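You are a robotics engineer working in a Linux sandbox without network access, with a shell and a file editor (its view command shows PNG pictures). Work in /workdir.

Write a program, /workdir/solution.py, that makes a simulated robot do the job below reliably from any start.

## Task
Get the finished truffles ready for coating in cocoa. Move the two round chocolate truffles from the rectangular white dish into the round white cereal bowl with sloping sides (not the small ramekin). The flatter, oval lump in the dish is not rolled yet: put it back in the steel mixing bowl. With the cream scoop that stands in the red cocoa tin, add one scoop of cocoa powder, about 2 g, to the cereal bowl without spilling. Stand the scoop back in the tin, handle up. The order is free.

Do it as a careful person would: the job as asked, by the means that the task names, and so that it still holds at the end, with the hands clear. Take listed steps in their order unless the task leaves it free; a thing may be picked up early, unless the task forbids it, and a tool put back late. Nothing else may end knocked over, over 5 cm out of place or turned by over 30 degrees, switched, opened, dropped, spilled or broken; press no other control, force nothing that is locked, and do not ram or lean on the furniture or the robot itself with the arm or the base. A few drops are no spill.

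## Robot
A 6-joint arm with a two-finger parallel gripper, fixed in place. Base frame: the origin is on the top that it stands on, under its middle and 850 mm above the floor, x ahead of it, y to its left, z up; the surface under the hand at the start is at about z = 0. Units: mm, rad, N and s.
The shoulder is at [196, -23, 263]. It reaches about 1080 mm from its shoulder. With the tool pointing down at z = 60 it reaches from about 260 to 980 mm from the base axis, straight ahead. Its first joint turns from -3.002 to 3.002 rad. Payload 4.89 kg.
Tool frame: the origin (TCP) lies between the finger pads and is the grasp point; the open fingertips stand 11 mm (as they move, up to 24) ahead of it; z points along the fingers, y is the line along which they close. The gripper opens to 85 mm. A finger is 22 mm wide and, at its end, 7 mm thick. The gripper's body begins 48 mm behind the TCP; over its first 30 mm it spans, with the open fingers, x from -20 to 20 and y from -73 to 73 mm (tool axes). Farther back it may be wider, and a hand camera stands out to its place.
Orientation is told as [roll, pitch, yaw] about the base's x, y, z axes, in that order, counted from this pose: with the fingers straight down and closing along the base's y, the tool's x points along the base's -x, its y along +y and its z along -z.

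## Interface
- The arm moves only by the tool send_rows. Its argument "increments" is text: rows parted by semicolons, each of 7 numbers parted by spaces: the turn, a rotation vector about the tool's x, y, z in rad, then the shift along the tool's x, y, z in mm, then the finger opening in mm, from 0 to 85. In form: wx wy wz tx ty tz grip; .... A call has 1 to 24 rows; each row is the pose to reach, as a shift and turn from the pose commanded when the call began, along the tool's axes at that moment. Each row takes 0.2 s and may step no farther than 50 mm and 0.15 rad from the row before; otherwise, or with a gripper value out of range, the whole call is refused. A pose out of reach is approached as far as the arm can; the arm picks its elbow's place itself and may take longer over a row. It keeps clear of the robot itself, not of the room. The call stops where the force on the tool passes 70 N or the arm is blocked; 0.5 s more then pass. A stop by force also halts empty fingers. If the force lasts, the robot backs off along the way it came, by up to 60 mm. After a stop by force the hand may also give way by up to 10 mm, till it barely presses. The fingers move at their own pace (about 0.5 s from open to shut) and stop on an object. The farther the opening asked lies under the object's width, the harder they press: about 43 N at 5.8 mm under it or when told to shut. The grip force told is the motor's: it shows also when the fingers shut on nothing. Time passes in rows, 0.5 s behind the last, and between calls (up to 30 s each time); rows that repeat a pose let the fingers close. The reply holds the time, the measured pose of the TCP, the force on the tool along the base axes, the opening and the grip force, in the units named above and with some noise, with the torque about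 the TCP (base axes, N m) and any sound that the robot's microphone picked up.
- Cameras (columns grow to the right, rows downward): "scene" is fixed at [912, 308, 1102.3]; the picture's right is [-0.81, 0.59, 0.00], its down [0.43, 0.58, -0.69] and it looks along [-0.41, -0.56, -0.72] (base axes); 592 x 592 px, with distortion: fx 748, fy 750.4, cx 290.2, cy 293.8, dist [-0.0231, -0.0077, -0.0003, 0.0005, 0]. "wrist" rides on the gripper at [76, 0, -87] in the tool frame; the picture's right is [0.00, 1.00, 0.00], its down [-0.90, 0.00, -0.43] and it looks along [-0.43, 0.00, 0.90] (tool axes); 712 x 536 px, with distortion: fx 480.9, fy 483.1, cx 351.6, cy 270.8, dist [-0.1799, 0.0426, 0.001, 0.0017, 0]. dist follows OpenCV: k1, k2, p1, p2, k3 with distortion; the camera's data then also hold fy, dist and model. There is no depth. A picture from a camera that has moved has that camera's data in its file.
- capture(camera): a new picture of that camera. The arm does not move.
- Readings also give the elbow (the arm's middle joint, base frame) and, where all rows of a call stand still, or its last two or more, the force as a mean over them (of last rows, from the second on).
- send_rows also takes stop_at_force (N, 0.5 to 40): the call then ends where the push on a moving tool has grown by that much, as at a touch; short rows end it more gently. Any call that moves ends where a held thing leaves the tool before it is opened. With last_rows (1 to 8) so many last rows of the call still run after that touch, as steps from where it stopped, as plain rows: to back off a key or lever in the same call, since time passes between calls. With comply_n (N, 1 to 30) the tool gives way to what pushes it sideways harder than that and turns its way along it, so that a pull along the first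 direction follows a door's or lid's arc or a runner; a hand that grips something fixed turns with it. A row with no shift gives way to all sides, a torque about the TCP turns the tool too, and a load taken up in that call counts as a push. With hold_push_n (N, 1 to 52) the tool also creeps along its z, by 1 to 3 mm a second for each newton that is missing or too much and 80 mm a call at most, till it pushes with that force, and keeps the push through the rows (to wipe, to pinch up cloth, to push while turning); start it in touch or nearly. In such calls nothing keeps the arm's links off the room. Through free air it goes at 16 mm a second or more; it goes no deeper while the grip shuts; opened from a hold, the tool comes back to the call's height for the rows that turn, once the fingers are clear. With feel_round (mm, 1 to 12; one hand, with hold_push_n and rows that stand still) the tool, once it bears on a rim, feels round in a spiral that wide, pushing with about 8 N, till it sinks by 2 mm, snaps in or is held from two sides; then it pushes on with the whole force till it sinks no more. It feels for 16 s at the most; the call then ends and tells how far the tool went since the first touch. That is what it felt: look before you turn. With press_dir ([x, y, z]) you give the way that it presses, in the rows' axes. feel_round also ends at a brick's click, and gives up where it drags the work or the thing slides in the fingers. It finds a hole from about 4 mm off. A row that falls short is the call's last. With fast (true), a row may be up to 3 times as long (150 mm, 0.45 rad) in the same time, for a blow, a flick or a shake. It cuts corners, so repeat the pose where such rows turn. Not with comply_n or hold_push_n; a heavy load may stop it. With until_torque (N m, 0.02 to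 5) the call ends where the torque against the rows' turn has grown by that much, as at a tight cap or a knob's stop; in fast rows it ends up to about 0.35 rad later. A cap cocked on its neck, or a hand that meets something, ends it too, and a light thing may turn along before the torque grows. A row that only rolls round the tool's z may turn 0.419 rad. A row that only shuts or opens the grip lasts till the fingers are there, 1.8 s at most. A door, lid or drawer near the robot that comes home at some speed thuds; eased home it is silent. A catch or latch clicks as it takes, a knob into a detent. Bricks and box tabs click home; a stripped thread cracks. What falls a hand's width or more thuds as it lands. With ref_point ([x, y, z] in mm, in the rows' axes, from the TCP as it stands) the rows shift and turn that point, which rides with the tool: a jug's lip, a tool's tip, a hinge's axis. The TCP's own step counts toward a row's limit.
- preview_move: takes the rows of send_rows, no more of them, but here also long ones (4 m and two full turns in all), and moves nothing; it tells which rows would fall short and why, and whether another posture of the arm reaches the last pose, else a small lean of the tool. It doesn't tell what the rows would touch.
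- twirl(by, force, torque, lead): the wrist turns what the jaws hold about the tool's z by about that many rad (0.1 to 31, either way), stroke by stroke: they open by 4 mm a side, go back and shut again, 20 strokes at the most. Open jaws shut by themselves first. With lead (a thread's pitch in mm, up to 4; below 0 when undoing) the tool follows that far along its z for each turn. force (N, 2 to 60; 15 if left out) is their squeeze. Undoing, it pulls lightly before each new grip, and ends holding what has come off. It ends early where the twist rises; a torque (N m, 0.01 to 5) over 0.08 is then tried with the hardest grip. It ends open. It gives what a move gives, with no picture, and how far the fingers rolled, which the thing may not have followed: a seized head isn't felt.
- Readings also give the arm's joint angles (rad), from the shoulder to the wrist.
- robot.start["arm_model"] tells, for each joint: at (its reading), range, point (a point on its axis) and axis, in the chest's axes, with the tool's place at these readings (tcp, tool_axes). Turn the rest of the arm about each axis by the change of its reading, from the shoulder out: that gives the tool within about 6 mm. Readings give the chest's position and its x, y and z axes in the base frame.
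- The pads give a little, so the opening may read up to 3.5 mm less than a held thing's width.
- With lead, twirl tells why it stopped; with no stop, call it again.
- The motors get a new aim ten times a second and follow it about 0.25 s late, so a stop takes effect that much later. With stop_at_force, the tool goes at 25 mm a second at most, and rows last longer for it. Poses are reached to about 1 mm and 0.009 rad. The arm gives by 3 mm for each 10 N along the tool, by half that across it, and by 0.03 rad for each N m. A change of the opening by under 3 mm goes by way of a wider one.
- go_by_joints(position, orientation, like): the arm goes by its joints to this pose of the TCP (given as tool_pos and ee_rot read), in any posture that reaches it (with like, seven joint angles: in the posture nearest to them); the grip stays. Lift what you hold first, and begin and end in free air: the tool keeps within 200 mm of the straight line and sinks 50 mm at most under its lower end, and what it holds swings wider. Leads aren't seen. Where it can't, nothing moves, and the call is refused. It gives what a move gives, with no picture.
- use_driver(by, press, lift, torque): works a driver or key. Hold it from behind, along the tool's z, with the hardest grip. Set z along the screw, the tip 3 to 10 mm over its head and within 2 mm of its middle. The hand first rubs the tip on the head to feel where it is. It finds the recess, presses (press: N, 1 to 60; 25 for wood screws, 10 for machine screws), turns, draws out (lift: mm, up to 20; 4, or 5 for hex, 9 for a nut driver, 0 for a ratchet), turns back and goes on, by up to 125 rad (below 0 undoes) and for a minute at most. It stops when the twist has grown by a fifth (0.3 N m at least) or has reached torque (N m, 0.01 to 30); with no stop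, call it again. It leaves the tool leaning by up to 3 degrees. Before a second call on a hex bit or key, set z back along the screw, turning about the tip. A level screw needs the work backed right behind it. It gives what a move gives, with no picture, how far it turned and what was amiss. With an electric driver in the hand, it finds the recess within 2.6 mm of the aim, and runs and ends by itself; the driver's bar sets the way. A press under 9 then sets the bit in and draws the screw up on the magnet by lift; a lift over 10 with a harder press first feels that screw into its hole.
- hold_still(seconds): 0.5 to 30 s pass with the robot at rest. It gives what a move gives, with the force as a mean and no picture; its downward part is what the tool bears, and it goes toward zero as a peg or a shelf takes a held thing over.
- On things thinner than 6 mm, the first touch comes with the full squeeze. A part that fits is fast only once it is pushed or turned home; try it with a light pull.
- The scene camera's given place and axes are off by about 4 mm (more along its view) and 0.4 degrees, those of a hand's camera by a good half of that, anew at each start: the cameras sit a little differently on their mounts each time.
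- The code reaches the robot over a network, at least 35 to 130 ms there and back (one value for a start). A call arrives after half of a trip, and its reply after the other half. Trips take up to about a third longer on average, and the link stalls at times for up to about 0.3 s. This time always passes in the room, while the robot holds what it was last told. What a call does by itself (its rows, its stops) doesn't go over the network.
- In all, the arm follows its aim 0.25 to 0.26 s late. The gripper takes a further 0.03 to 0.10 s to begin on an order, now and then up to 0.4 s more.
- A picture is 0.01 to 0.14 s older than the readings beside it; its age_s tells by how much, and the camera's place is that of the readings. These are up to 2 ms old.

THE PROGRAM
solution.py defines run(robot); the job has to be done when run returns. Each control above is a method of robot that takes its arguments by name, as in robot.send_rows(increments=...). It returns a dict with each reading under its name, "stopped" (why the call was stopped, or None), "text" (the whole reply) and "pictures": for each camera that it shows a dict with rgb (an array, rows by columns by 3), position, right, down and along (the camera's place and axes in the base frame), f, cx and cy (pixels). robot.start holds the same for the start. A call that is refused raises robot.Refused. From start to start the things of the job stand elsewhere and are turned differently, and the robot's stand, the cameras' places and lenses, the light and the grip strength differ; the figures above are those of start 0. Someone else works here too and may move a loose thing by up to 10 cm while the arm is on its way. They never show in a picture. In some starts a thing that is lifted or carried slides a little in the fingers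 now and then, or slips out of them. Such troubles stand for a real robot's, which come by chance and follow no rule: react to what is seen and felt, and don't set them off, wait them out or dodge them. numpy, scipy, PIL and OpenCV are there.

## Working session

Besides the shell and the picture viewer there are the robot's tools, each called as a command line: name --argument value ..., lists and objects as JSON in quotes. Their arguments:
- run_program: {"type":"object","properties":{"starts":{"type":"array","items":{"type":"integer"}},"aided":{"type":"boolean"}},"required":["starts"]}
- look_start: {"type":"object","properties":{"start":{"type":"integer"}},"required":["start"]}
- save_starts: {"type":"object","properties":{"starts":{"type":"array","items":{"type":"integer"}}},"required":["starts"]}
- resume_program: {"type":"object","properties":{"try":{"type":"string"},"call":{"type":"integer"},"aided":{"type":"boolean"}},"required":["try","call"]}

Start 0 reads:
clock: 0.0
tool_pos: [121.9, -444.2, 349.5]
ee_rot: [0.0, 0.0, 0.0]
force: [-0.5, -0.4, 0.3]
wrist_torque: [0.01, -0.02, -0.01]
width: 85.0
gripper_force: 0.0
joint angles: [-1.737, -0.124, 0.0, 1.936, 1.81, 1.571, -1.737]
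elbow: [75.0, 49.6, 684.2]
chest position: [-0.1, -0.1, 263.0]
chest axes: [[1.0, 0.0, 0.0], [0.0, 1.0, 0.0], [0.0, 0.0, 1.0]]
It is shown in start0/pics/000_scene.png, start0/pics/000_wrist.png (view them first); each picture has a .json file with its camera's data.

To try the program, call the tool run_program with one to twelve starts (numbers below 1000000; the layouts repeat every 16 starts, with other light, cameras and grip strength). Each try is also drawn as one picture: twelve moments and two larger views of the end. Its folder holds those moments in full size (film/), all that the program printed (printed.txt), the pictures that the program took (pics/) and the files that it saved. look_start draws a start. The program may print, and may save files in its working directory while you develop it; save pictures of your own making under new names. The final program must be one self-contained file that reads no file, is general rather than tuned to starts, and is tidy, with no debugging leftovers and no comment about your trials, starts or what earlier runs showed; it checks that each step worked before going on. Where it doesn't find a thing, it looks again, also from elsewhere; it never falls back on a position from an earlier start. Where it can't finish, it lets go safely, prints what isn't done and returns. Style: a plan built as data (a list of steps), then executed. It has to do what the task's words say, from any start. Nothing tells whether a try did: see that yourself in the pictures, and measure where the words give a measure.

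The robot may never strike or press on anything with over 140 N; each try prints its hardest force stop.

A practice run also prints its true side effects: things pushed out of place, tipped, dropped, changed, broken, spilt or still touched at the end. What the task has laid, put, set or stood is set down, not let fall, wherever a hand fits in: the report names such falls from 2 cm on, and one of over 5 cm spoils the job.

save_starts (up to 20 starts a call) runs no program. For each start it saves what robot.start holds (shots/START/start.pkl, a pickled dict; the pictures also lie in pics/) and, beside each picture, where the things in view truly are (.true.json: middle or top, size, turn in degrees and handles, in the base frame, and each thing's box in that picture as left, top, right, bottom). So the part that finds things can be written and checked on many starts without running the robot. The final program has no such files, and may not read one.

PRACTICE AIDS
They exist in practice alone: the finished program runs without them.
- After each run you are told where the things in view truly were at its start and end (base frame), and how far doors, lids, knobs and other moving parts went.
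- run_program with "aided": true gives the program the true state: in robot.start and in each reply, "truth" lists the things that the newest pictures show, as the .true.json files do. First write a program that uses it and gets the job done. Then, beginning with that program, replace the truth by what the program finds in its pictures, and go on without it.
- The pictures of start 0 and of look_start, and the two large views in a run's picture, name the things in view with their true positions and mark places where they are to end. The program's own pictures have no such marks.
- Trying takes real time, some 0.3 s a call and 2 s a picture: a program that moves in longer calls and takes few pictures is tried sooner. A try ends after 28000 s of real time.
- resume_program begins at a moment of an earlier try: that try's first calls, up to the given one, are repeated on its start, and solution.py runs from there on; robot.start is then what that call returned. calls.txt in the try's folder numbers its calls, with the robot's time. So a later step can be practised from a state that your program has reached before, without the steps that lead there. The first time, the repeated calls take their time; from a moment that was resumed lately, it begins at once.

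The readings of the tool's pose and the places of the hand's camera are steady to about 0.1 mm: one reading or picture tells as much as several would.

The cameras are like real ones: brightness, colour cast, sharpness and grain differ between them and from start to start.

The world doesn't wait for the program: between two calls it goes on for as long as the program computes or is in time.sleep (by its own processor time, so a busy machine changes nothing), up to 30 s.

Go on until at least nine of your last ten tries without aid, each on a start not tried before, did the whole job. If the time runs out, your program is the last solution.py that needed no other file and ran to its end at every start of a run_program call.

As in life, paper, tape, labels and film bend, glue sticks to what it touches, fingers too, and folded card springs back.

```bash
cd /workdir; ls -laR . | head -50; cat start0/pics/*.json; nproc; free -g; python3 -V; python3 -c "import cv2, scipy, numpy; print(cv2.__version__, scipy.__version__, numpy.__version__)"; pip list 2>/dev/null
```

```text
.:
total 16
drwxr-xr-x  4 agent agent 4096 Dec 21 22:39 .
drwxr-xr-x 22 root  root  4096 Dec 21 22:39 ..
drwxr-xr-x  2 agent agent 4096 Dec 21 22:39 pics
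drwxr-xr-x  3 agent agent 4096 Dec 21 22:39 start0

./pics:
total 8
drwxr-xr-x 2 agent agent 4096 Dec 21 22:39 .
drwxr-xr-x 4 agent agent 4096 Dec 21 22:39 ..

./start0:
total 12
drwxr-xr-x 3 agent agent 4096 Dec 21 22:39 .
drwxr-xr-x 4 agent agent 4096 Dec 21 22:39 ..
drwxr-xr-x 2 agent agent 4096 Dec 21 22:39 pics

./start0/pics:
total 932
drwxr-xr-x 2 agent agent   4096 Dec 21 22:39 .
drwxr-xr-x 3 agent agent   4096 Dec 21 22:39 ..
-rw-r--r-- 1 agent agent    276 Jan  1  1970 000_scene.json
-rw-r--r-- 1 agent agent 488296 Jan  1  1970 000_scene.png
-rw-r--r-- 1 agent agent    271 Jan  1  1970 000_wrist.json
-rw-r--r-- 1 agent agent 442968 Jan  1  1970 000_wrist.png
{"position": [912.0, 308.0, 1102.3], "right": [-0.8068, 0.5908, 0.0], "down": [0.4275, 0.5839, -0.6902], "along": [-0.4077, -0.5568, -0.7237], "f": 748.0, "cx": 290.2, "cy": 293.8, "fy": 750.4, "dist": [-0.0231, -0.0077, -0.0003, 0.0005, 0], "model": "radial", "age_s": 0.041}{"position": [47.1, -444.8, 435.9], "right": [0.0004, 1.0, -0.0002], "down": [0.9029, -0.0003, 0.4298], "along": [0.4298, -0.0003, -0.9029], "f": 480.9, "cx": 351.6, "cy": 270.8, "fy": 483.1, "dist": [-0.1799, 0.0426, 0.001, 0.0017, 0], "model": "radial", "age_s": 0.018}2
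               total        used        free      shared  buff/cache   available
Mem:               3           0           3           0           0           3
Swap:              0           0           0
Python 3.13.15
4.12.0 1.16.1 2.3.5
```

View /workdir/start0/pics/000_scene.png

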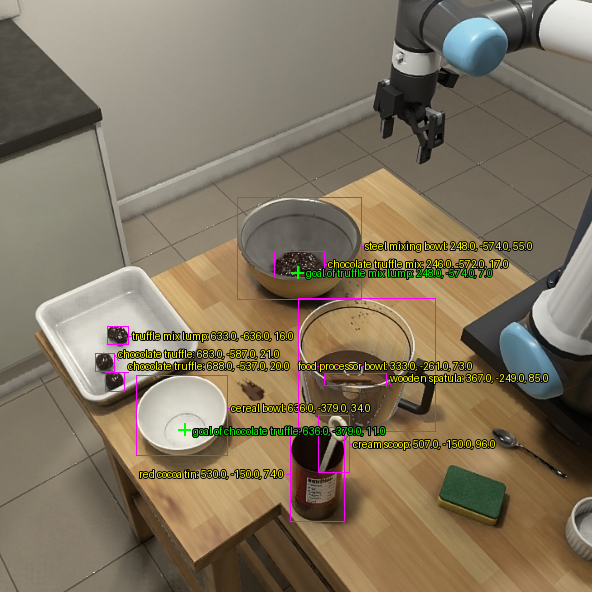

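View /workdir/start0/pics/000_wrist.png

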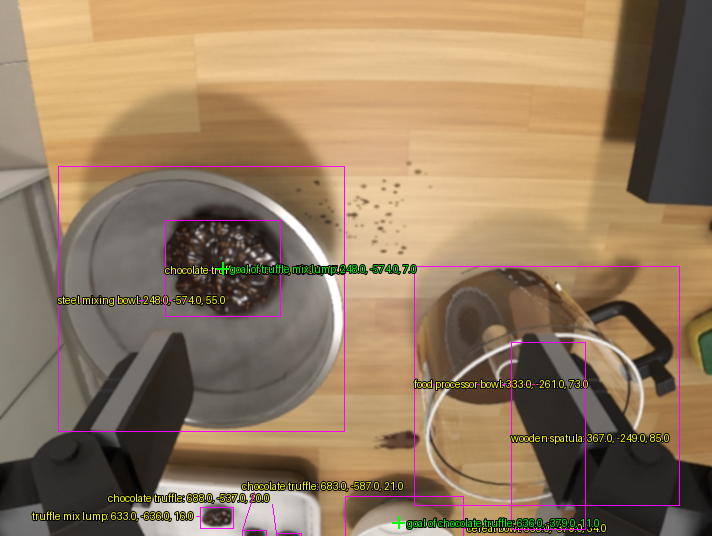

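save_starts --starts '[0,1,2,3,4,5,6,7,8,9,10,11,12,13,14,15]'

```text
shots/0: start.pkl, pics/000_scene.true.json, pics/000_wrist.true.json
shots/1: start.pkl, pics/000_scene.true.json, pics/000_wrist.true.json
shots/2: start.pkl, pics/000_scene.true.json, pics/000_wrist.true.json
shots/3: start.pkl, pics/000_scene.true.json, pics/000_wrist.true.json
shots/4: start.pkl, pics/000_scene.true.json, pics/000_wrist.true.json
shots/5: start.pkl, pics/000_scene.true.json, pics/000_wrist.true.json
shots/6: start.pkl, pics/000_scene.true.json, pics/000_wrist.true.json
shots/7: start.pkl, pics/000_scene.true.json, pics/000_wrist.true.json
shots/8: start.pkl, pics/000_scene.true.json, pics/000_wrist.true.json
shots/9: start.pkl, pics/000_scene.true.json, pics/000_wrist.true.json
shots/10: start.pkl, pics/000_scene.true.json, pics/000_wrist.true.json
shots/11: start.pkl, pics/000_scene.true.json, pics/000_wrist.true.json
shots/12: start.pkl, pics/000_scene.true.json, pics/000_wrist.true.json
shots/13: start.pkl, pics/000_scene.true.json, pics/000_wrist.true.json
shots/14: start.pkl, pics/000_scene.true.json, pics/000_wrist.true.json
shots/15: start.pkl, pics/000_scene.true.json, pics/000_wrist.true.json
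```

```bash
cd /workdir; ls -R shots | head -30; cat shots/0/pics/*.true.json; python3 -c "
import pickle
d=pickle.load(open('shots/0/start.pkl','rb'))
for k,v in d.items():
    if k!='pictures': print(k,v)
for k,v in d['pictures'].items(): print(k,{a:(b if a!='rgb' else b.shape) for a,b in v.items()})
"
```

```text
shots:
0
1
10
11
12
13
14
15
2
3
4
5
6
7
8
9

shots/0:
pics
start.pkl

shots/0/pics:
000_scene.json
000_scene.png
000_scene.true.json
000_wrist.json
000_wrist.png
000_wrist.true.json

{"time_s": 0.0, "things": [{"name": "chocolate truffle", "centre": [688.0, -537.0, 20.0], "corners": [[705.0, -541.0, 21.0], [693.0, -521.0, 20.0], [672.0, -534.0, 19.0], [683.0, -554.0, 20.0]], "top_z": 36.0, "box": [105, 372, 124, 391]}, {"name": "cereal bowl", "centre": [636.0, -379.0, 34.0], "size": [150.0, 148.0, 68.0], "yaw": 5.0, "tilt": 0, "foot_top_z": [0.0, 68.0], "box": [136, 375, 227, 455]}, {"name": "chocolate truffle", "centre": [683.0, -587.0, 21.0], "corners": [[697.0, -596.0, 19.0], [693.0, -574.0, 22.0], [671.0, -577.0, 15.0], [674.0, -601.0, 19.0]], "top_z": 36.0, "box": [95, 353, 114, 371]}, {"name": "truffle mix lump", "centre": [633.0, -636.0, 16.0], "corners": [[648.0, -647.0, 16.0], [641.0, -616.0, 17.0], [617.0, -624.0, 16.0], [630.0, -655.0, 19.0]], "top_z": 28.0, "box": [107, 326, 128, 344]}, {"name": "steel mixing bowl", "centre": [248.0, -574.0, 55.0], "size": [245.0, 245.0, 110.0], "yaw": 81.0, "tilt": 0, "foot_top_z": [0.0, 110.0], "box": [237, 197, 361, 299]}, {"name": "cream scoop", "centre": [507.0, -150.0, 96.0], "size": [194.0, 44.0, 22.0], "yaw": 180.0, "tilt": 75, "foot_top_z": [-1.0, 192.0], "box": [318, 415, 349, 472]}, {"name": "red cocoa tin", "centre": [530.0, -150.0, 74.0], "size": [78.0, 78.0, 148.0], "yaw": -90.0, "tilt": 0, "foot_top_z":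 [0.0, 148.0], "box": [290, 427, 344, 521]}, {"name": "chocolate truffle mix", "centre": [246.0, -572.0, 17.0], "corners": [[282.0, -535.0, 14.0], [237.0, -515.0, 19.0], [205.0, -611.0, 16.0], [267.0, -621.0, 14.0]], "top_z": 33.0, "box": [274, 251, 324, 277]}, {"name": "food processor bowl", "centre": [333.0, -261.0, 73.0], "size": [196.0, 247.0, 147.0], "yaw": -155.0, "tilt": 0, "foot_top_z": [0.0, 147.0], "box": [298, 298, 435, 431]}, {"name": "wooden spatula", "centre": [367.0, -249.0, 85.0], "size": [226.0, 38.0, 7.0], "yaw": 10.0, "tilt": 44, "foot_top_z": [4.0, 166.0], "box": [324, 373, 386, 385]}]}{"time_s": 0.0, "things": [{"name": "chocolate truffle", "centre": [688.0, -537.0, 20.0], "corners": [[705.0, -541.0, 21.0], [693.0, -521.0, 20.0], [672.0, -534.0, 19.0], [683.0, -554.0, 20.0]], "top_z": 36.0, "box": [276, 533, 301, 555]}, {"name": "cereal bowl", "centre": [636.0, -379.0, 34.0], "size": [150.0, 148.0, 68.0], "yaw": 5.0, "tilt": 0, "foot_top_z": [0.0, 68.0], "box": [345, 496, 463, 569]}, {"name": "chocolate truffle", "centre": [683.0, -587.0, 21.0], "corners": [[697.0, -596.0, 19.0], [693.0, -574.0, 22.0], [671.0, -577.0, 15.0], [674.0, -601.0, 19.0]], "top_z": 36.0, "box": [242, 530, 266, 554]}, {"name": "truffle mix lump", "centre": [633.0, -636.0, 16.0], "corners": [[648.0, -647.0, 16.0], [641.0, -616.0, 17.0], [617.0, -624.0, 16.0], [630.0, -655.0, 19.0]], "top_z": 28.0, "box": [200, 507, 233, 528]}, {"name": "steel mixing bowl", "centre": [248.0, -574.0, 55.0], "size": [245.0, 245.0, 110.0], "yaw": 81.0, "tilt": 0, "foot_top_z": [0.0, 110.0], "box": [58, 166, 344, 431]}, {"name": "cream scoop", "centre": [507.0, -150.0, 96.0], "size": [194.0, 44.0, 22.0], "yaw": 180.0, "tilt": 75, "foot_top_z": [-1.0, 192.0]}, {"name": "red cocoa tin", "centre": [530.0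, -150.0, 74.0], "size": [78.0, 78.0, 148.0], "yaw": -90.0, "tilt": 0, "foot_top_z": [0.0, 148.0]}, {"name": "chocolate truffle mix", "centre": [246.0, -572.0, 17.0], "corners": [[282.0, -535.0, 14.0], [237.0, -515.0, 19.0], [205.0, -611.0, 16.0], [267.0, -621.0, 14.0]], "top_z": 33.0, "box": [165, 220, 280, 316]}, {"name": "food processor bowl", "centre": [333.0, -261.0, 73.0], "size": [196.0, 247.0, 147.0], "yaw": -155.0, "tilt": 0, "foot_top_z": [0.0, 147.0], "box": [414, 266, 679, 505]}, {"name": "wooden spatula", "centre": [367.0, -249.0, 85.0], "size": [226.0, 38.0, 7.0], "yaw": 10.0, "tilt": 44, "foot_top_z": [4.0, 166.0], "box": [511, 342, 585, 529]}]}stopped None
text clock: 0.0
tool_pos: [121.9, -444.2, 349.5]
ee_rot: [0.0, 0.0, 0.0]
force: [-0.5, -0.4, 0.3]
wrist_torque: [0.01, -0.02, -0.01]
width: 85.0
gripper_force: 0.0
joint angles: [-1.737, -0.124, 0.0, 1.936, 1.81, 1.571, -1.737]
elbow: [75.0, 49.6, 684.2]
chest position: [-0.1, -0.1, 263.0]
chest axes: [[1.0, 0.0, 0.0], [0.0, 1.0, 0.0], [0.0, 0.0, 1.0]]
clock 0.0
tool_pos [121.9, -444.2, 349.5]
ee_rot [0.0, 0.0, 0.0]
force [-0.5, -0.4, 0.3]
wrist_torque [0.01, -0.02, -0.01]
width 85.0
gripper_force 0.0
joint angles [-1.737, -0.124, 0.0, 1.936, 1.81, 1.571, -1.737]
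elbow [75.0, 49.6, 684.2]
chest position [-0.1, -0.1, 263.0]
chest axes [[1.0, 0.0, 0.0], [0.0, 1.0, 0.0], [0.0, 0.0, 1.0]]
arm_model {'at': [-1.7359, -0.12409, 0.0, 1.9347, 1.81078, 1.5708, -1.7359], 'range': [[-2.96706, 2.96706], [-1.65806, 1.95477], [0.0, 0.0], [0.03491, 2.86234], [-1.15192, 4.76475], [-2.96706, 2.96706], [-3.05433, 3.05433]], 'point': [[60.0, 0.0, 0.0], [196.1, -22.7, 0.0], [196.1, -22.7, 0.0], [75.5, 50.7, 421.8], [12.9, -324.9, 328.6], [138.2, -345.8, 328.6], [121.8, -444.4, 228.6]], 'axis': [[0.0, 0.0, 1.0], [0.9864, -0.1644, 0.0], [0.0, 0.0, 0.0], [0.9864, -0.1644, 0.0], [-0.9864, 0.1644, 0.0], [0.1644, 0.9864, 0.0], [0.0, 0.0, -1.0]], 'slides': [False, False, False, False, False, False, False], 'tcp': [121.8, -444.4, 86.6], 'tool_axes': [[-1.0, 0.0, 0.0], [0.0, 1.0, 0.0], [0.0, 0.0, -1.0]]}
scene {'position': array([ 912. ,  308. , 1102.3]), 'right': array([-0.8068,  0.5908,  0.    ]), 'down': array([ 0.4275,  0.5839, -0.6902]), 'along': array([-0.4077, -0.5568, -0.7237]), 'f': 748.0, 'cx': 290.2, 'cy': 293.8, 'fy': 750.4, 'dist': array([-0.0231, -0.0077, -0.0003,  0.0005,  0.    ]), 'model': 'radial', 'age_s': 0.041, 'rgb': (592, 592, 3)}
wrist {'position': array([  47.1, -444.8,  435.9]), 'right': array([ 4.e-04,  1.e+00, -2.e-04]), 'down': array([ 9.029e-01, -3.000e-04,  4.298e-01]), 'along': array([ 4.298e-01, -3.000e-04, -9.029e-01]), 'f': 480.9, 'cx': 351.6, 'cy': 270.8, 'fy': 483.1, 'dist': array([-0.1799,  0.0426,  0.001 ,  0.0017,  0.    ]), 'model': 'radial', 'age_s': 0.018, 'rgb': (536, 712, 3)}
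```

```bash
cd /workdir; mkdir -p v; cat > mont.py <<'E'
import cv2,numpy as np,sys
def mont(files,cols,out,scale=1.0,labels=None):
    ims=[cv2.imread(f) if isinstance(f,str) else f for f in files]
    ims=[cv2.resize(i,None,fx=scale,fy=scale,interpolation=cv2.INTER_AREA if scale<1 else cv2.INTER_CUBIC) for i in ims]
    h=max(i.shape[0] for i in ims);w=max(i.shape[1] for i in ims)
    rows=(len(ims)+cols-1)//cols
    M=np.zeros((rows*h,cols*w,3),np.uint8)
    for k,i in enumerate(ims):
        y,x=k//cols*h,k%cols*w
        M[y:y+i.shape[0],x:x+i.shape[1]]=i
        if labels: cv2.putText(M,str(labels[k]),(x+4,y+18),0,0.6,(0,255,255),2)
    cv2.imwrite(out,M)
E
python3 -c "
from mont import *
for b in range(4):
    r=range(4*b,4*b+4)
    mont([f'shots/{i}/pics/000_scene.png' for i in r],2,f'v/s{b}.png',1.25,list(r))
"
python3 - <<'E'
import json,pickle
for i in range(16):
    d=pickle.load(open(f'shots/{i}/start.pkl','rb'))
    t=json.load(open(f'shots/{i}/pics/000_scene.true.json'))['things']
    print(i,d['tool_pos'],d['ee_rot'],d['pictures']['scene']['position'],d['pictures']['scene']['f'],d['pictures']['wrist']['f'],d['pictures']['scene']['rgb'].shape,d['pictures']['wrist']['rgb'].shape, d['chest position'])
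    for x in sorted(t,key=lambda x:x['name']):
        if x['name'] in('wooden spatula','chocolate truffle mix'):continue
        print('    ',x['name'],x['centre'],x.get('size',''),x.get('yaw',''),x.get('tilt',''),x.get('foot_top_z',x.get('top_z')))
E
```

```text
0 [121.9, -444.2, 349.5] [0.0, 0.0, 0.0] [ 912.   308.  1102.3] 748.0 480.9 (592, 592, 3) (536, 712, 3) [-0.1, -0.1, 263.0]
     cereal bowl [636.0, -379.0, 34.0] [150.0, 148.0, 68.0] 5.0 0 [0.0, 68.0]
     chocolate truffle [688.0, -537.0, 20.0]    36.0
     chocolate truffle [683.0, -587.0, 21.0]    36.0
     cream scoop [507.0, -150.0, 96.0] [194.0, 44.0, 22.0] 180.0 75 [-1.0, 192.0]
     food processor bowl [333.0, -261.0, 73.0] [196.0, 247.0, 147.0] -155.0 0 [0.0, 147.0]
     red cocoa tin [530.0, -150.0, 74.0] [78.0, 78.0, 148.0] -90.0 0 [0.0, 148.0]
     steel mixing bowl [248.0, -574.0, 55.0] [245.0, 245.0, 110.0] 81.0 0 [0.0, 110.0]
     truffle mix lump [633.0, -636.0, 16.0]    28.0
1 [473.9, -130.5, 410.7] [0.0, 0.0, 0.0] [1040.1  185.8 1082.6] 697.3 480.9 (592, 592, 3) (536, 712, 3) [-0.1, -0.2, 263.0]
     cereal bowl [686.0, -288.0, 34.0] [150.0, 148.0, 68.0] -8.0 0 [0.0, 68.0]
     chocolate truffle [688.0, -537.0, 20.0]    36.0
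     chocolate truffle [683.0, -587.0, 21.0]    36.0
     cream scoop [507.0, -150.0, 96.0] [194.0, 44.0, 22.0] 180.0 75 [-1.0, 192.0]
     food processor bowl [333.0, -261.0, 73.0] [196.0, 247.0, 147.0] -155.0 0 [0.0, 147.0]
     red cocoa tin [530.0, -150.0, 74.0] [78.0, 78.0, 148.0] -90.0 0 [0.0, 148.0]
     sponge [330.0, 0.0, 16.0]    32.0
     steel mixing bowl [280.0, -658.0, 55.0] [245.0, 245.0, 110.0] 179.0 0 [0.0, 110.0]
     truffle mix lump [633.0, -636.0, 16.0]    28.0
2 [632.5, 121.0, 348.4] [0.0, 0.0, -0.002] [989.4  58.  831.4] 500.0 480.9 (592, 592, 3) (536, 712, 3) [0.0, 0.0, 263.2]
     cereal bowl [628.0, -304.0, 34.0] [150.0, 148.0, 68.0] -97.0 0 [0.0, 68.0]
     chocolate truffle [688.0, -488.0, 20.0]    36.0
     chocolate truffle [683.0, -538.0, 21.0]    36.0
     cream scoop [507.0, -100.0, 96.0] [194.0, 44.0, 22.0] 180.0 75 [-1.0, 192.0]
     red cocoa tin [530.0, -100.0, 74.0] [78.0, 78.0, 148.0] -90.0 0 [0.0, 148.0]
     steel mixing bowl [151.0, -516.0, 55.0] [245.0, 245.0, 110.0] 85.0 0 [0.0, 110.0]
     truffle mix lump [633.0, -586.0, 16.0]    28.0
3 [453.9, -59.2, 368.2] [-0.002, 0.0, 0.002] [984.1  98.9 667.6] 484.4 480.9 (592, 592, 3) (536, 712, 3) [-0.1, -0.1, 263.1]
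     cereal bowl [684.0, -234.0, 34.0] [150.0, 148.0, 68.0] -177.0 0 [0.0, 68.0]
     chocolate truffle [688.0, -538.0, 20.0]    36.0
     chocolate truffle [683.0, -588.0, 21.0]    36.0
     cream scoop [507.0, -150.0, 96.0] [194.0, 44.0, 22.0] 180.0 75 [-1.0, 192.0]
     food processor bowl [333.0, -261.0, 73.0] [196.0, 247.0, 147.0] -155.0 0 [0.0, 147.0]
     red cocoa tin [530.0, -150.0, 74.0] [78.0, 78.0, 148.0] -90.0 0 [0.0, 148.0]
     sponge [330.0, 0.0, 16.0]    32.0
     steel mixing bowl [342.0, -577.0, 55.0] [245.0, 245.0, 110.0] 94.0 0 [0.0, 110.0]
     teaspoon [190.0, 0.0, 7.0] [140.0, 29.0, 14.0] -75.0 0 [0.0, 14.0]
     truffle mix lump [633.0, -636.0, 16.0]    28.0
4 [481.0, 45.7, 392.2] [0.0, 0.0, 0.0] [ 813.9  355.1 1166.9] 760.5 480.9 (592, 592, 3) (536, 712, 3) [-0.0, -0.1, 262.9]
     cereal bowl [634.0, -244.0, 34.0] [150.0, 148.0, 68.0] -19.0 0 [0.0, 68.0]
     chocolate truffle [688.0, -438.0, 20.0]    36.0
     chocolate truffle [683.0, -488.0, 21.0]    36.0
     cream scoop [507.0, -50.0, 96.0] [194.0, 44.0, 22.0] 180.0 75 [-1.0, 192.0]
     food processor bowl [333.0, -161.0, 73.0] [196.0, 247.0, 147.0] -155.0 0 [0.0, 147.0]
     red cocoa tin [530.0, -50.0, 74.0] [78.0, 78.0, 148.0] -90.0 0 [0.0, 148.0]
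     sponge [330.0, 100.0, 16.0]    32.0
     steel mixing bowl [161.0, -498.0, 55.0] [245.0, 245.0, 110.0] -23.0 0 [0.0, 110.0]
     truffle mix lump [633.0, -536.0, 16.0]    28.0
5 [403.7, -350.3, 348.6] [0.0, 0.0, 0.0] [457.8 342.  769.3] 562.3 480.9 (592, 592, 3) (536, 712, 3) [-0.2, 0.0, 262.9]
     cereal bowl [647.0, -232.0, 34.0] [150.0, 148.0, 68.0] 53.0 0 [0.0, 68.0]
     chocolate truffle [688.0, -437.0, 20.0]    36.0
     chocolate truffle [683.0, -487.0, 21.0]    36.0
     cream scoop [507.0, -50.0, 96.0] [194.0, 44.0, 22.0] 180.0 75 [-1.0, 192.0]
     food processor bowl [333.0, -161.0, 73.0] [196.0, 247.0, 147.0] -155.0 0 [0.0, 147.0]
     red cocoa tin [530.0, -50.0, 74.0] [78.0, 78.0, 148.0] -90.0 0 [0.0, 148.0]
     steel mixing bowl [304.0, -524.0, 55.0] [245.0, 245.0, 110.0] 94.0 0 [0.0, 110.0]
     truffle mix lump [633.0, -536.0, 16.0]    28.0
     white ceramic dish [637.0, -524.0, 26.0] [273.0, 227.0, 52.0] -91.0 0 [0.0, 52.0]
6 [459.6, -253.0, 404.1] [0.0, 0.0, 0.0] [886.6 203.6 722.2] 499.6 480.9 (592, 592, 3) (536, 712, 3) [-0.1, -0.1, 263.2]
     cereal bowl [662.0, -291.0, 34.0] [150.0, 148.0, 68.0] -153.0 0 [0.0, 68.0]
     chocolate truffle [688.0, -487.0, 20.0]    36.0
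     chocolate truffle [683.0, -537.0, 21.0]    36.0
     cream scoop [507.0, -100.0, 96.0] [194.0, 44.0, 22.0] 180.0 75 [-1.0, 192.0]
     food processor bowl [333.0, -211.0, 73.0] [196.0, 247.0, 147.0] -155.0 0 [0.0, 147.0]
     red cocoa tin [530.0, -100.0, 74.0] [78.0, 78.0, 148.0] -90.0 0 [0.0, 148.0]
     steel mixing bowl [161.0, -523.0, 55.0] [245.0, 245.0, 110.0] 172.0 0 [0.0, 110.0]
     truffle mix lump [633.0, -586.0, 16.0]    28.0
7 [373.0, -459.8, 373.7] [0.0, 0.0, 0.0] [809.3 267.4 666.2] 499.6 480.9 (592, 592, 3) (536, 712, 3) [0.1, -0.0, 263.2]
     cereal bowl [589.0, -316.0, 34.0] [150.0, 148.0, 68.0] -106.0 0 [0.0, 68.0]
     chocolate truffle [688.0, -487.0, 20.0]    36.0
     chocolate truffle [683.0, -537.0, 21.0]    36.0Traceback (most recent call last):
  File "<stdin>", line 8, in <module>
KeyError: 'centre'
```

View /workdir/v/s0.png

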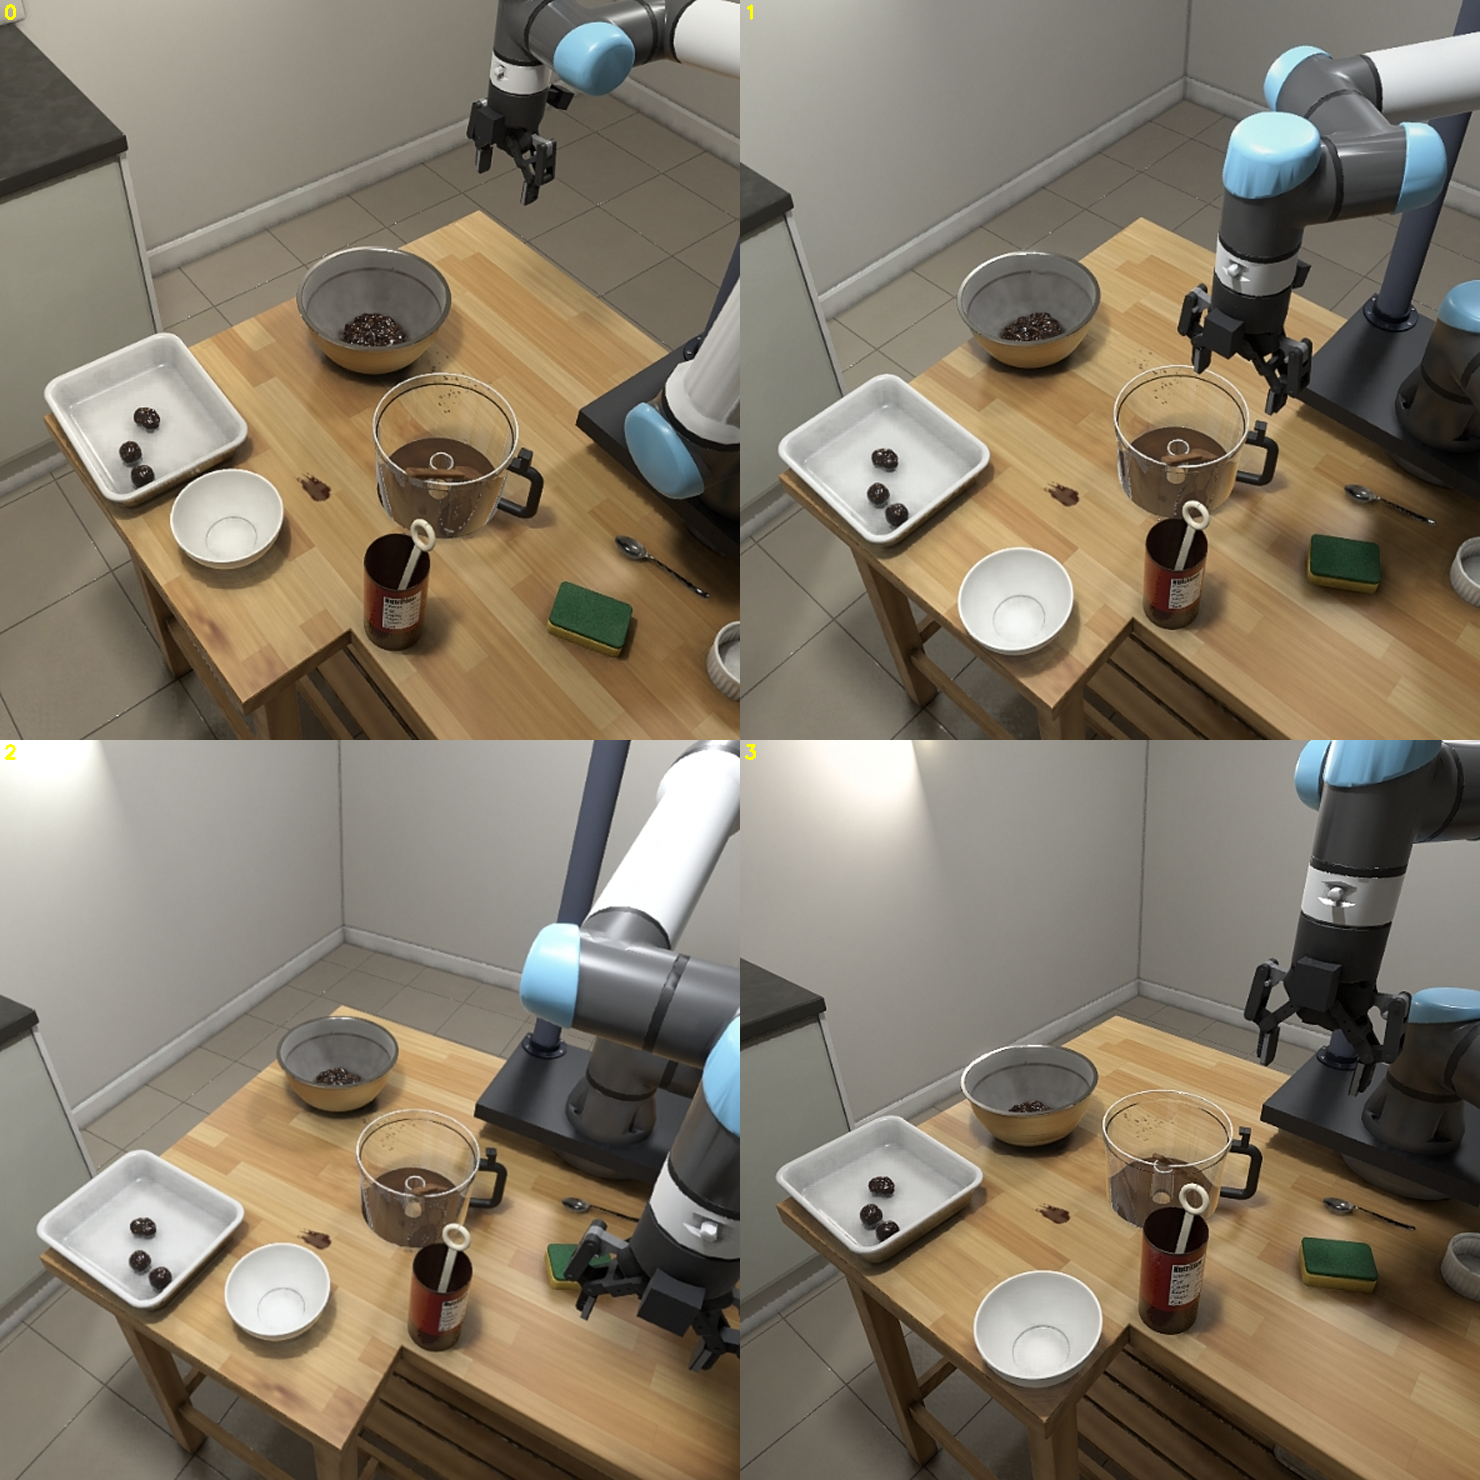

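```bash
cd /workdir; python3 - <<'E'
import json,pickle
for i in range(7,16):
    d=pickle.load(open(f'shots/{i}/start.pkl','rb'))
    t=json.load(open(f'shots/{i}/pics/000_scene.true.json'))['things']
    print(i,d['tool_pos'],d['ee_rot'],d['pictures']['scene']['position'],d['pictures']['scene']['f'],d['pictures']['wrist']['f'],d['pictures']['wrist']['dist'])
    for x in sorted(t,key=lambda x:x['name']):
        if x['name'] in('wooden spatula','chocolate truffle mix','sponge','teaspoon'):continue
        if 'centre' not in x: print('   ',x); continue
        print('    ',x['name'],x['centre'],x.get('size',''),x.get('yaw',''),x.get('tilt',''),x.get('foot_top_z',x.get('top_z')))
E
```

```text
7 [373.0, -459.8, 373.7] [0.0, 0.0, 0.0] [809.3 267.4 666.2] 499.6 480.9 [-0.1799  0.0426  0.001   0.0017  0.    ]
     cereal bowl [589.0, -316.0, 34.0] [150.0, 148.0, 68.0] -106.0 0 [0.0, 68.0]
     chocolate truffle [688.0, -487.0, 20.0]    36.0
     chocolate truffle [683.0, -537.0, 21.0]    36.0
    {'name': 'cocoa tin', 'top': [530.0, -100.0, 4.0], 'size': [54.0, 54.0], 'yaw': -90.0}
     cream scoop [507.0, -100.0, 96.0] [194.0, 44.0, 22.0] 180.0 75 [-1.0, 192.0]
     food processor bowl [333.0, -211.0, 73.0] [196.0, 247.0, 147.0] -155.0 0 [0.0, 147.0]
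     red cocoa tin [530.0, -100.0, 74.0] [78.0, 78.0, 148.0] -90.0 0 [0.0, 148.0]
     steel mixing bowl [169.0, -560.0, 55.0] [245.0, 245.0, 110.0] 145.0 0 [0.0, 110.0]
     truffle mix lump [633.0, -586.0, 16.0]    28.0
8 [572.9, 41.7, 345.5] [0.0, 0.0, 0.0] [ 961.2 -121.3  874.4] 468.5 480.9 [-0.1799  0.0426  0.001   0.0017  0.    ]
     cereal bowl [612.0, -327.0, 34.0] [150.0, 148.0, 68.0] -156.0 0 [0.0, 68.0]
     chocolate truffle [688.0, -537.0, 20.0]    36.0
     chocolate truffle [683.0, -587.0, 21.0]    36.0
     cream scoop [507.0, -150.0, 96.0] [194.0, 44.0, 22.0] 180.0 75 [-1.0, 192.0]
     red cocoa tin [530.0, -150.0, 74.0] [78.0, 78.0, 148.0] -90.0 0 [0.0, 148.0]
     steel mixing bowl [247.0, -613.0, 55.0] [245.0, 245.0, 110.0] 6.0 0 [0.0, 110.0]
     truffle mix lump [633.0, -636.0, 16.0]    28.0
9 [454.5, -342.6, 351.1] [0.0, 0.0, 0.0] [516.6 279.6 783.4] 638.4 480.9 [-0.1799  0.0426  0.001   0.0017  0.    ]
     cereal bowl [635.0, -264.0, 34.0] [150.0, 148.0, 68.0] -164.0 0 [0.0, 68.0]
     chocolate truffle [688.0, -487.0, 20.0]    36.0
     chocolate truffle [683.0, -537.0, 21.0]    36.0
     cream scoop [507.0, -100.0, 96.0] [194.0, 44.0, 22.0] 180.0 75 [-1.0, 192.0]
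     food processor bowl [333.0, -211.0, 73.0] [196.0, 247.0, 147.0] -155.0 0 [0.0, 147.0]
     red cocoa tin [530.0, -100.0, 74.0] [78.0, 78.0, 148.0] -90.0 0 [0.0, 148.0]
     steel mixing bowl [320.0, -583.0, 55.0] [245.0, 245.0, 110.0] 89.0 0 [0.0, 110.0]
     truffle mix lump [633.0, -586.0, 16.0]    28.0
     white ceramic dish [637.0, -574.0, 26.0] [273.0, 227.0, 52.0] -91.0 0 [0.0, 52.0]
10 [128.5, -436.9, 394.2] [0.0, 0.0, 0.0] [667.2 226.4 781.3] 563.6 480.9 [-0.1799  0.0426  0.001   0.0017  0.    ]
     cereal bowl [615.0, -355.0, 34.0] [150.0, 148.0, 68.0] 13.0 0 [0.0, 68.0]
     chocolate truffle [688.0, -537.0, 20.0]    36.0
     chocolate truffle [683.0, -587.0, 21.0]    36.0
     cream scoop [507.0, -150.0, 96.0] [194.0, 44.0, 22.0] 180.0 75 [-1.0, 192.0]
     food processor bowl [333.0, -261.0, 73.0] [196.0, 247.0, 147.0] -155.0 0 [0.0, 147.0]
     red cocoa tin [530.0, -150.0, 74.0] [78.0, 78.0, 148.0] -90.0 0 [0.0, 148.0]
     steel mixing bowl [283.0, -599.0, 55.0] [245.0, 245.0, 110.0] 97.0 0 [0.0, 110.0]
     truffle mix lump [633.0, -636.0, 16.0]    28.0
11 [428.1, 54.5, 330.6] [0.0, 0.0, -0.002] [936.2 197.4 649.2] 481.1 480.9 [-0.1799  0.0426  0.001   0.0017  0.    ]
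     cereal bowl [667.0, -243.0, 34.0] [150.0, 148.0, 68.0] 84.0 0 [0.0, 68.0]
     chocolate truffle [688.0, -438.0, 20.0]    36.0
     chocolate truffle [683.0, -488.0, 21.0]    36.0
     cream scoop [507.0, -50.0, 96.0] [194.0, 44.0, 22.0] 180.0 75 [-1.0, 192.0]
     food processor bowl [333.0, -161.0, 73.0] [196.0, 247.0, 147.0] -155.0 0 [0.0, 147.0]
     ramekin [220.0, 260.0, 23.0] [90.0, 88.0, 46.0] -90.0 0 [0.0, 46.0]
     red cocoa tin [530.0, -50.0, 74.0] [78.0, 78.0, 148.0] -90.0 0 [0.0, 148.0]
     steel mixing bowl [285.0, -509.0, 55.0] [245.0, 245.0, 110.0] -75.0 0 [0.0, 110.0]
     truffle mix lump [633.0, -536.0, 16.0]    28.0
12 [401.7, -376.6, 342.0] [0.0, 0.0, 0.0] [ 869.9 -516.7  910.6] 551.8 480.9 [-0.1799  0.0426  0.001   0.0017  0.    ]
     cereal bowl [587.0, -306.0, 34.0] [150.0, 148.0, 68.0] -104.0 0 [0.0, 68.0]
     chocolate truffle [688.0, -487.0, 20.0]    36.0
     chocolate truffle [683.0, -537.0, 21.0]    36.0
     cream scoop [507.0, -100.0, 96.0] [194.0, 44.0, 22.0] 180.0 75 [-1.0, 192.0]
     food processor bowl [333.0, -211.0, 73.0] [196.0, 247.0, 147.0] -155.0 0 [0.0, 147.0]
     red cocoa tin [530.0, -100.0, 74.0] [78.0, 78.0, 148.0] -90.0 0 [0.0, 148.0]
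     steel mixing bowl [298.0, -585.0, 55.0] [245.0, 245.0, 110.0] -70.0 0 [0.0, 110.0]
     truffle mix lump [633.0, -586.0, 16.0]    28.0
     white ceramic dish [637.0, -574.0, 26.0] [273.0, 227.0, 52.0] -91.0 0 [0.0, 52.0]
13 [405.9, -298.8, 388.8] [0.0, 0.0, 0.0] [630.9 216.1 815.1] 552.9 480.9 [-0.1799  0.0426  0.001   0.0017  0.    ]
     cereal bowl [597.0, -264.0, 34.0] [150.0, 148.0, 68.0] 133.0 0 [0.0, 68.0]
     chocolate truffle [688.0, -487.0, 20.0]    36.0
     chocolate truffle [683.0, -537.0, 21.0]    36.0
     cream scoop [507.0, -100.0, 96.0] [194.0, 44.0, 22.0] 180.0 75 [-1.0, 192.0]
     food processor bowl [333.0, -211.0, 73.0] [196.0, 247.0, 147.0] -155.0 0 [0.0, 147.0]
     red cocoa tin [530.0, -100.0, 74.0] [78.0, 78.0, 148.0] -90.0 0 [0.0, 148.0]
     steel mixing bowl [313.0, -552.0, 55.0] [245.0, 245.0, 110.0] -67.0 0 [0.0, 110.0]
     truffle mix lump [633.0, -586.0, 16.0]    28.0
14 [531.7, 64.3, 343.2] [0.0, 0.0, 0.0] [732.6 220.2 828.9] 537.5 480.9 [-0.1799  0.0426  0.001   0.0017  0.    ]
     cereal bowl [571.0, -263.0, 34.0] [150.0, 148.0, 68.0] 99.0 0 [0.0, 68.0]
     chocolate truffle [688.0, -488.0, 20.0]    36.0
     chocolate truffle [683.0, -538.0, 21.0]    36.0
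     cream scoop [507.0, -100.0, 96.0] [194.0, 44.0, 22.0] 180.0 75 [-1.0, 192.0]
     food processor bowl [333.0, -211.0, 73.0] [196.0, 247.0, 147.0] -155.0 0 [0.0, 147.0]
     red cocoa tin [530.0, -100.0, 74.0] [78.0, 78.0, 148.0] -90.0 0 [0.0, 148.0]
     steel mixing bowl [316.0, -599.0, 55.0] [245.0, 245.0, 110.0] -101.0 0 [0.0, 110.0]
     truffle mix lump [633.0, -586.0, 16.0]    28.0
15 [467.8, -59.3, 375.4] [-0.002, 0.0, 0.002] [ 999.9  222.  1125.3] 707.6 480.9 [-0.1799  0.0426  0.001   0.0017  0.    ]
     cereal bowl [647.0, -324.0, 34.0] [150.0, 148.0, 68.0] -80.0 0 [0.0, 68.0]
     chocolate truffle [688.0, -488.0, 20.0]    36.0
     chocolate truffle [683.0, -538.0, 21.0]    36.0
     cream scoop [507.0, -100.0, 96.0] [194.0, 44.0, 22.0] 180.0 75 [-1.0, 192.0]
     food processor bowl [333.0, -211.0, 73.0] [196.0, 247.0, 147.0] -155.0 0 [0.0, 147.0]
     red cocoa tin [530.0, -100.0, 74.0] [78.0, 78.0, 148.0] -90.0 0 [0.0, 148.0]
     steel mixing bowl [165.0, -553.0, 55.0] [245.0, 245.0, 110.0] 97.0 0 [0.0, 110.0]
     truffle mix lump [633.0, -586.0, 16.0]    28.0
```

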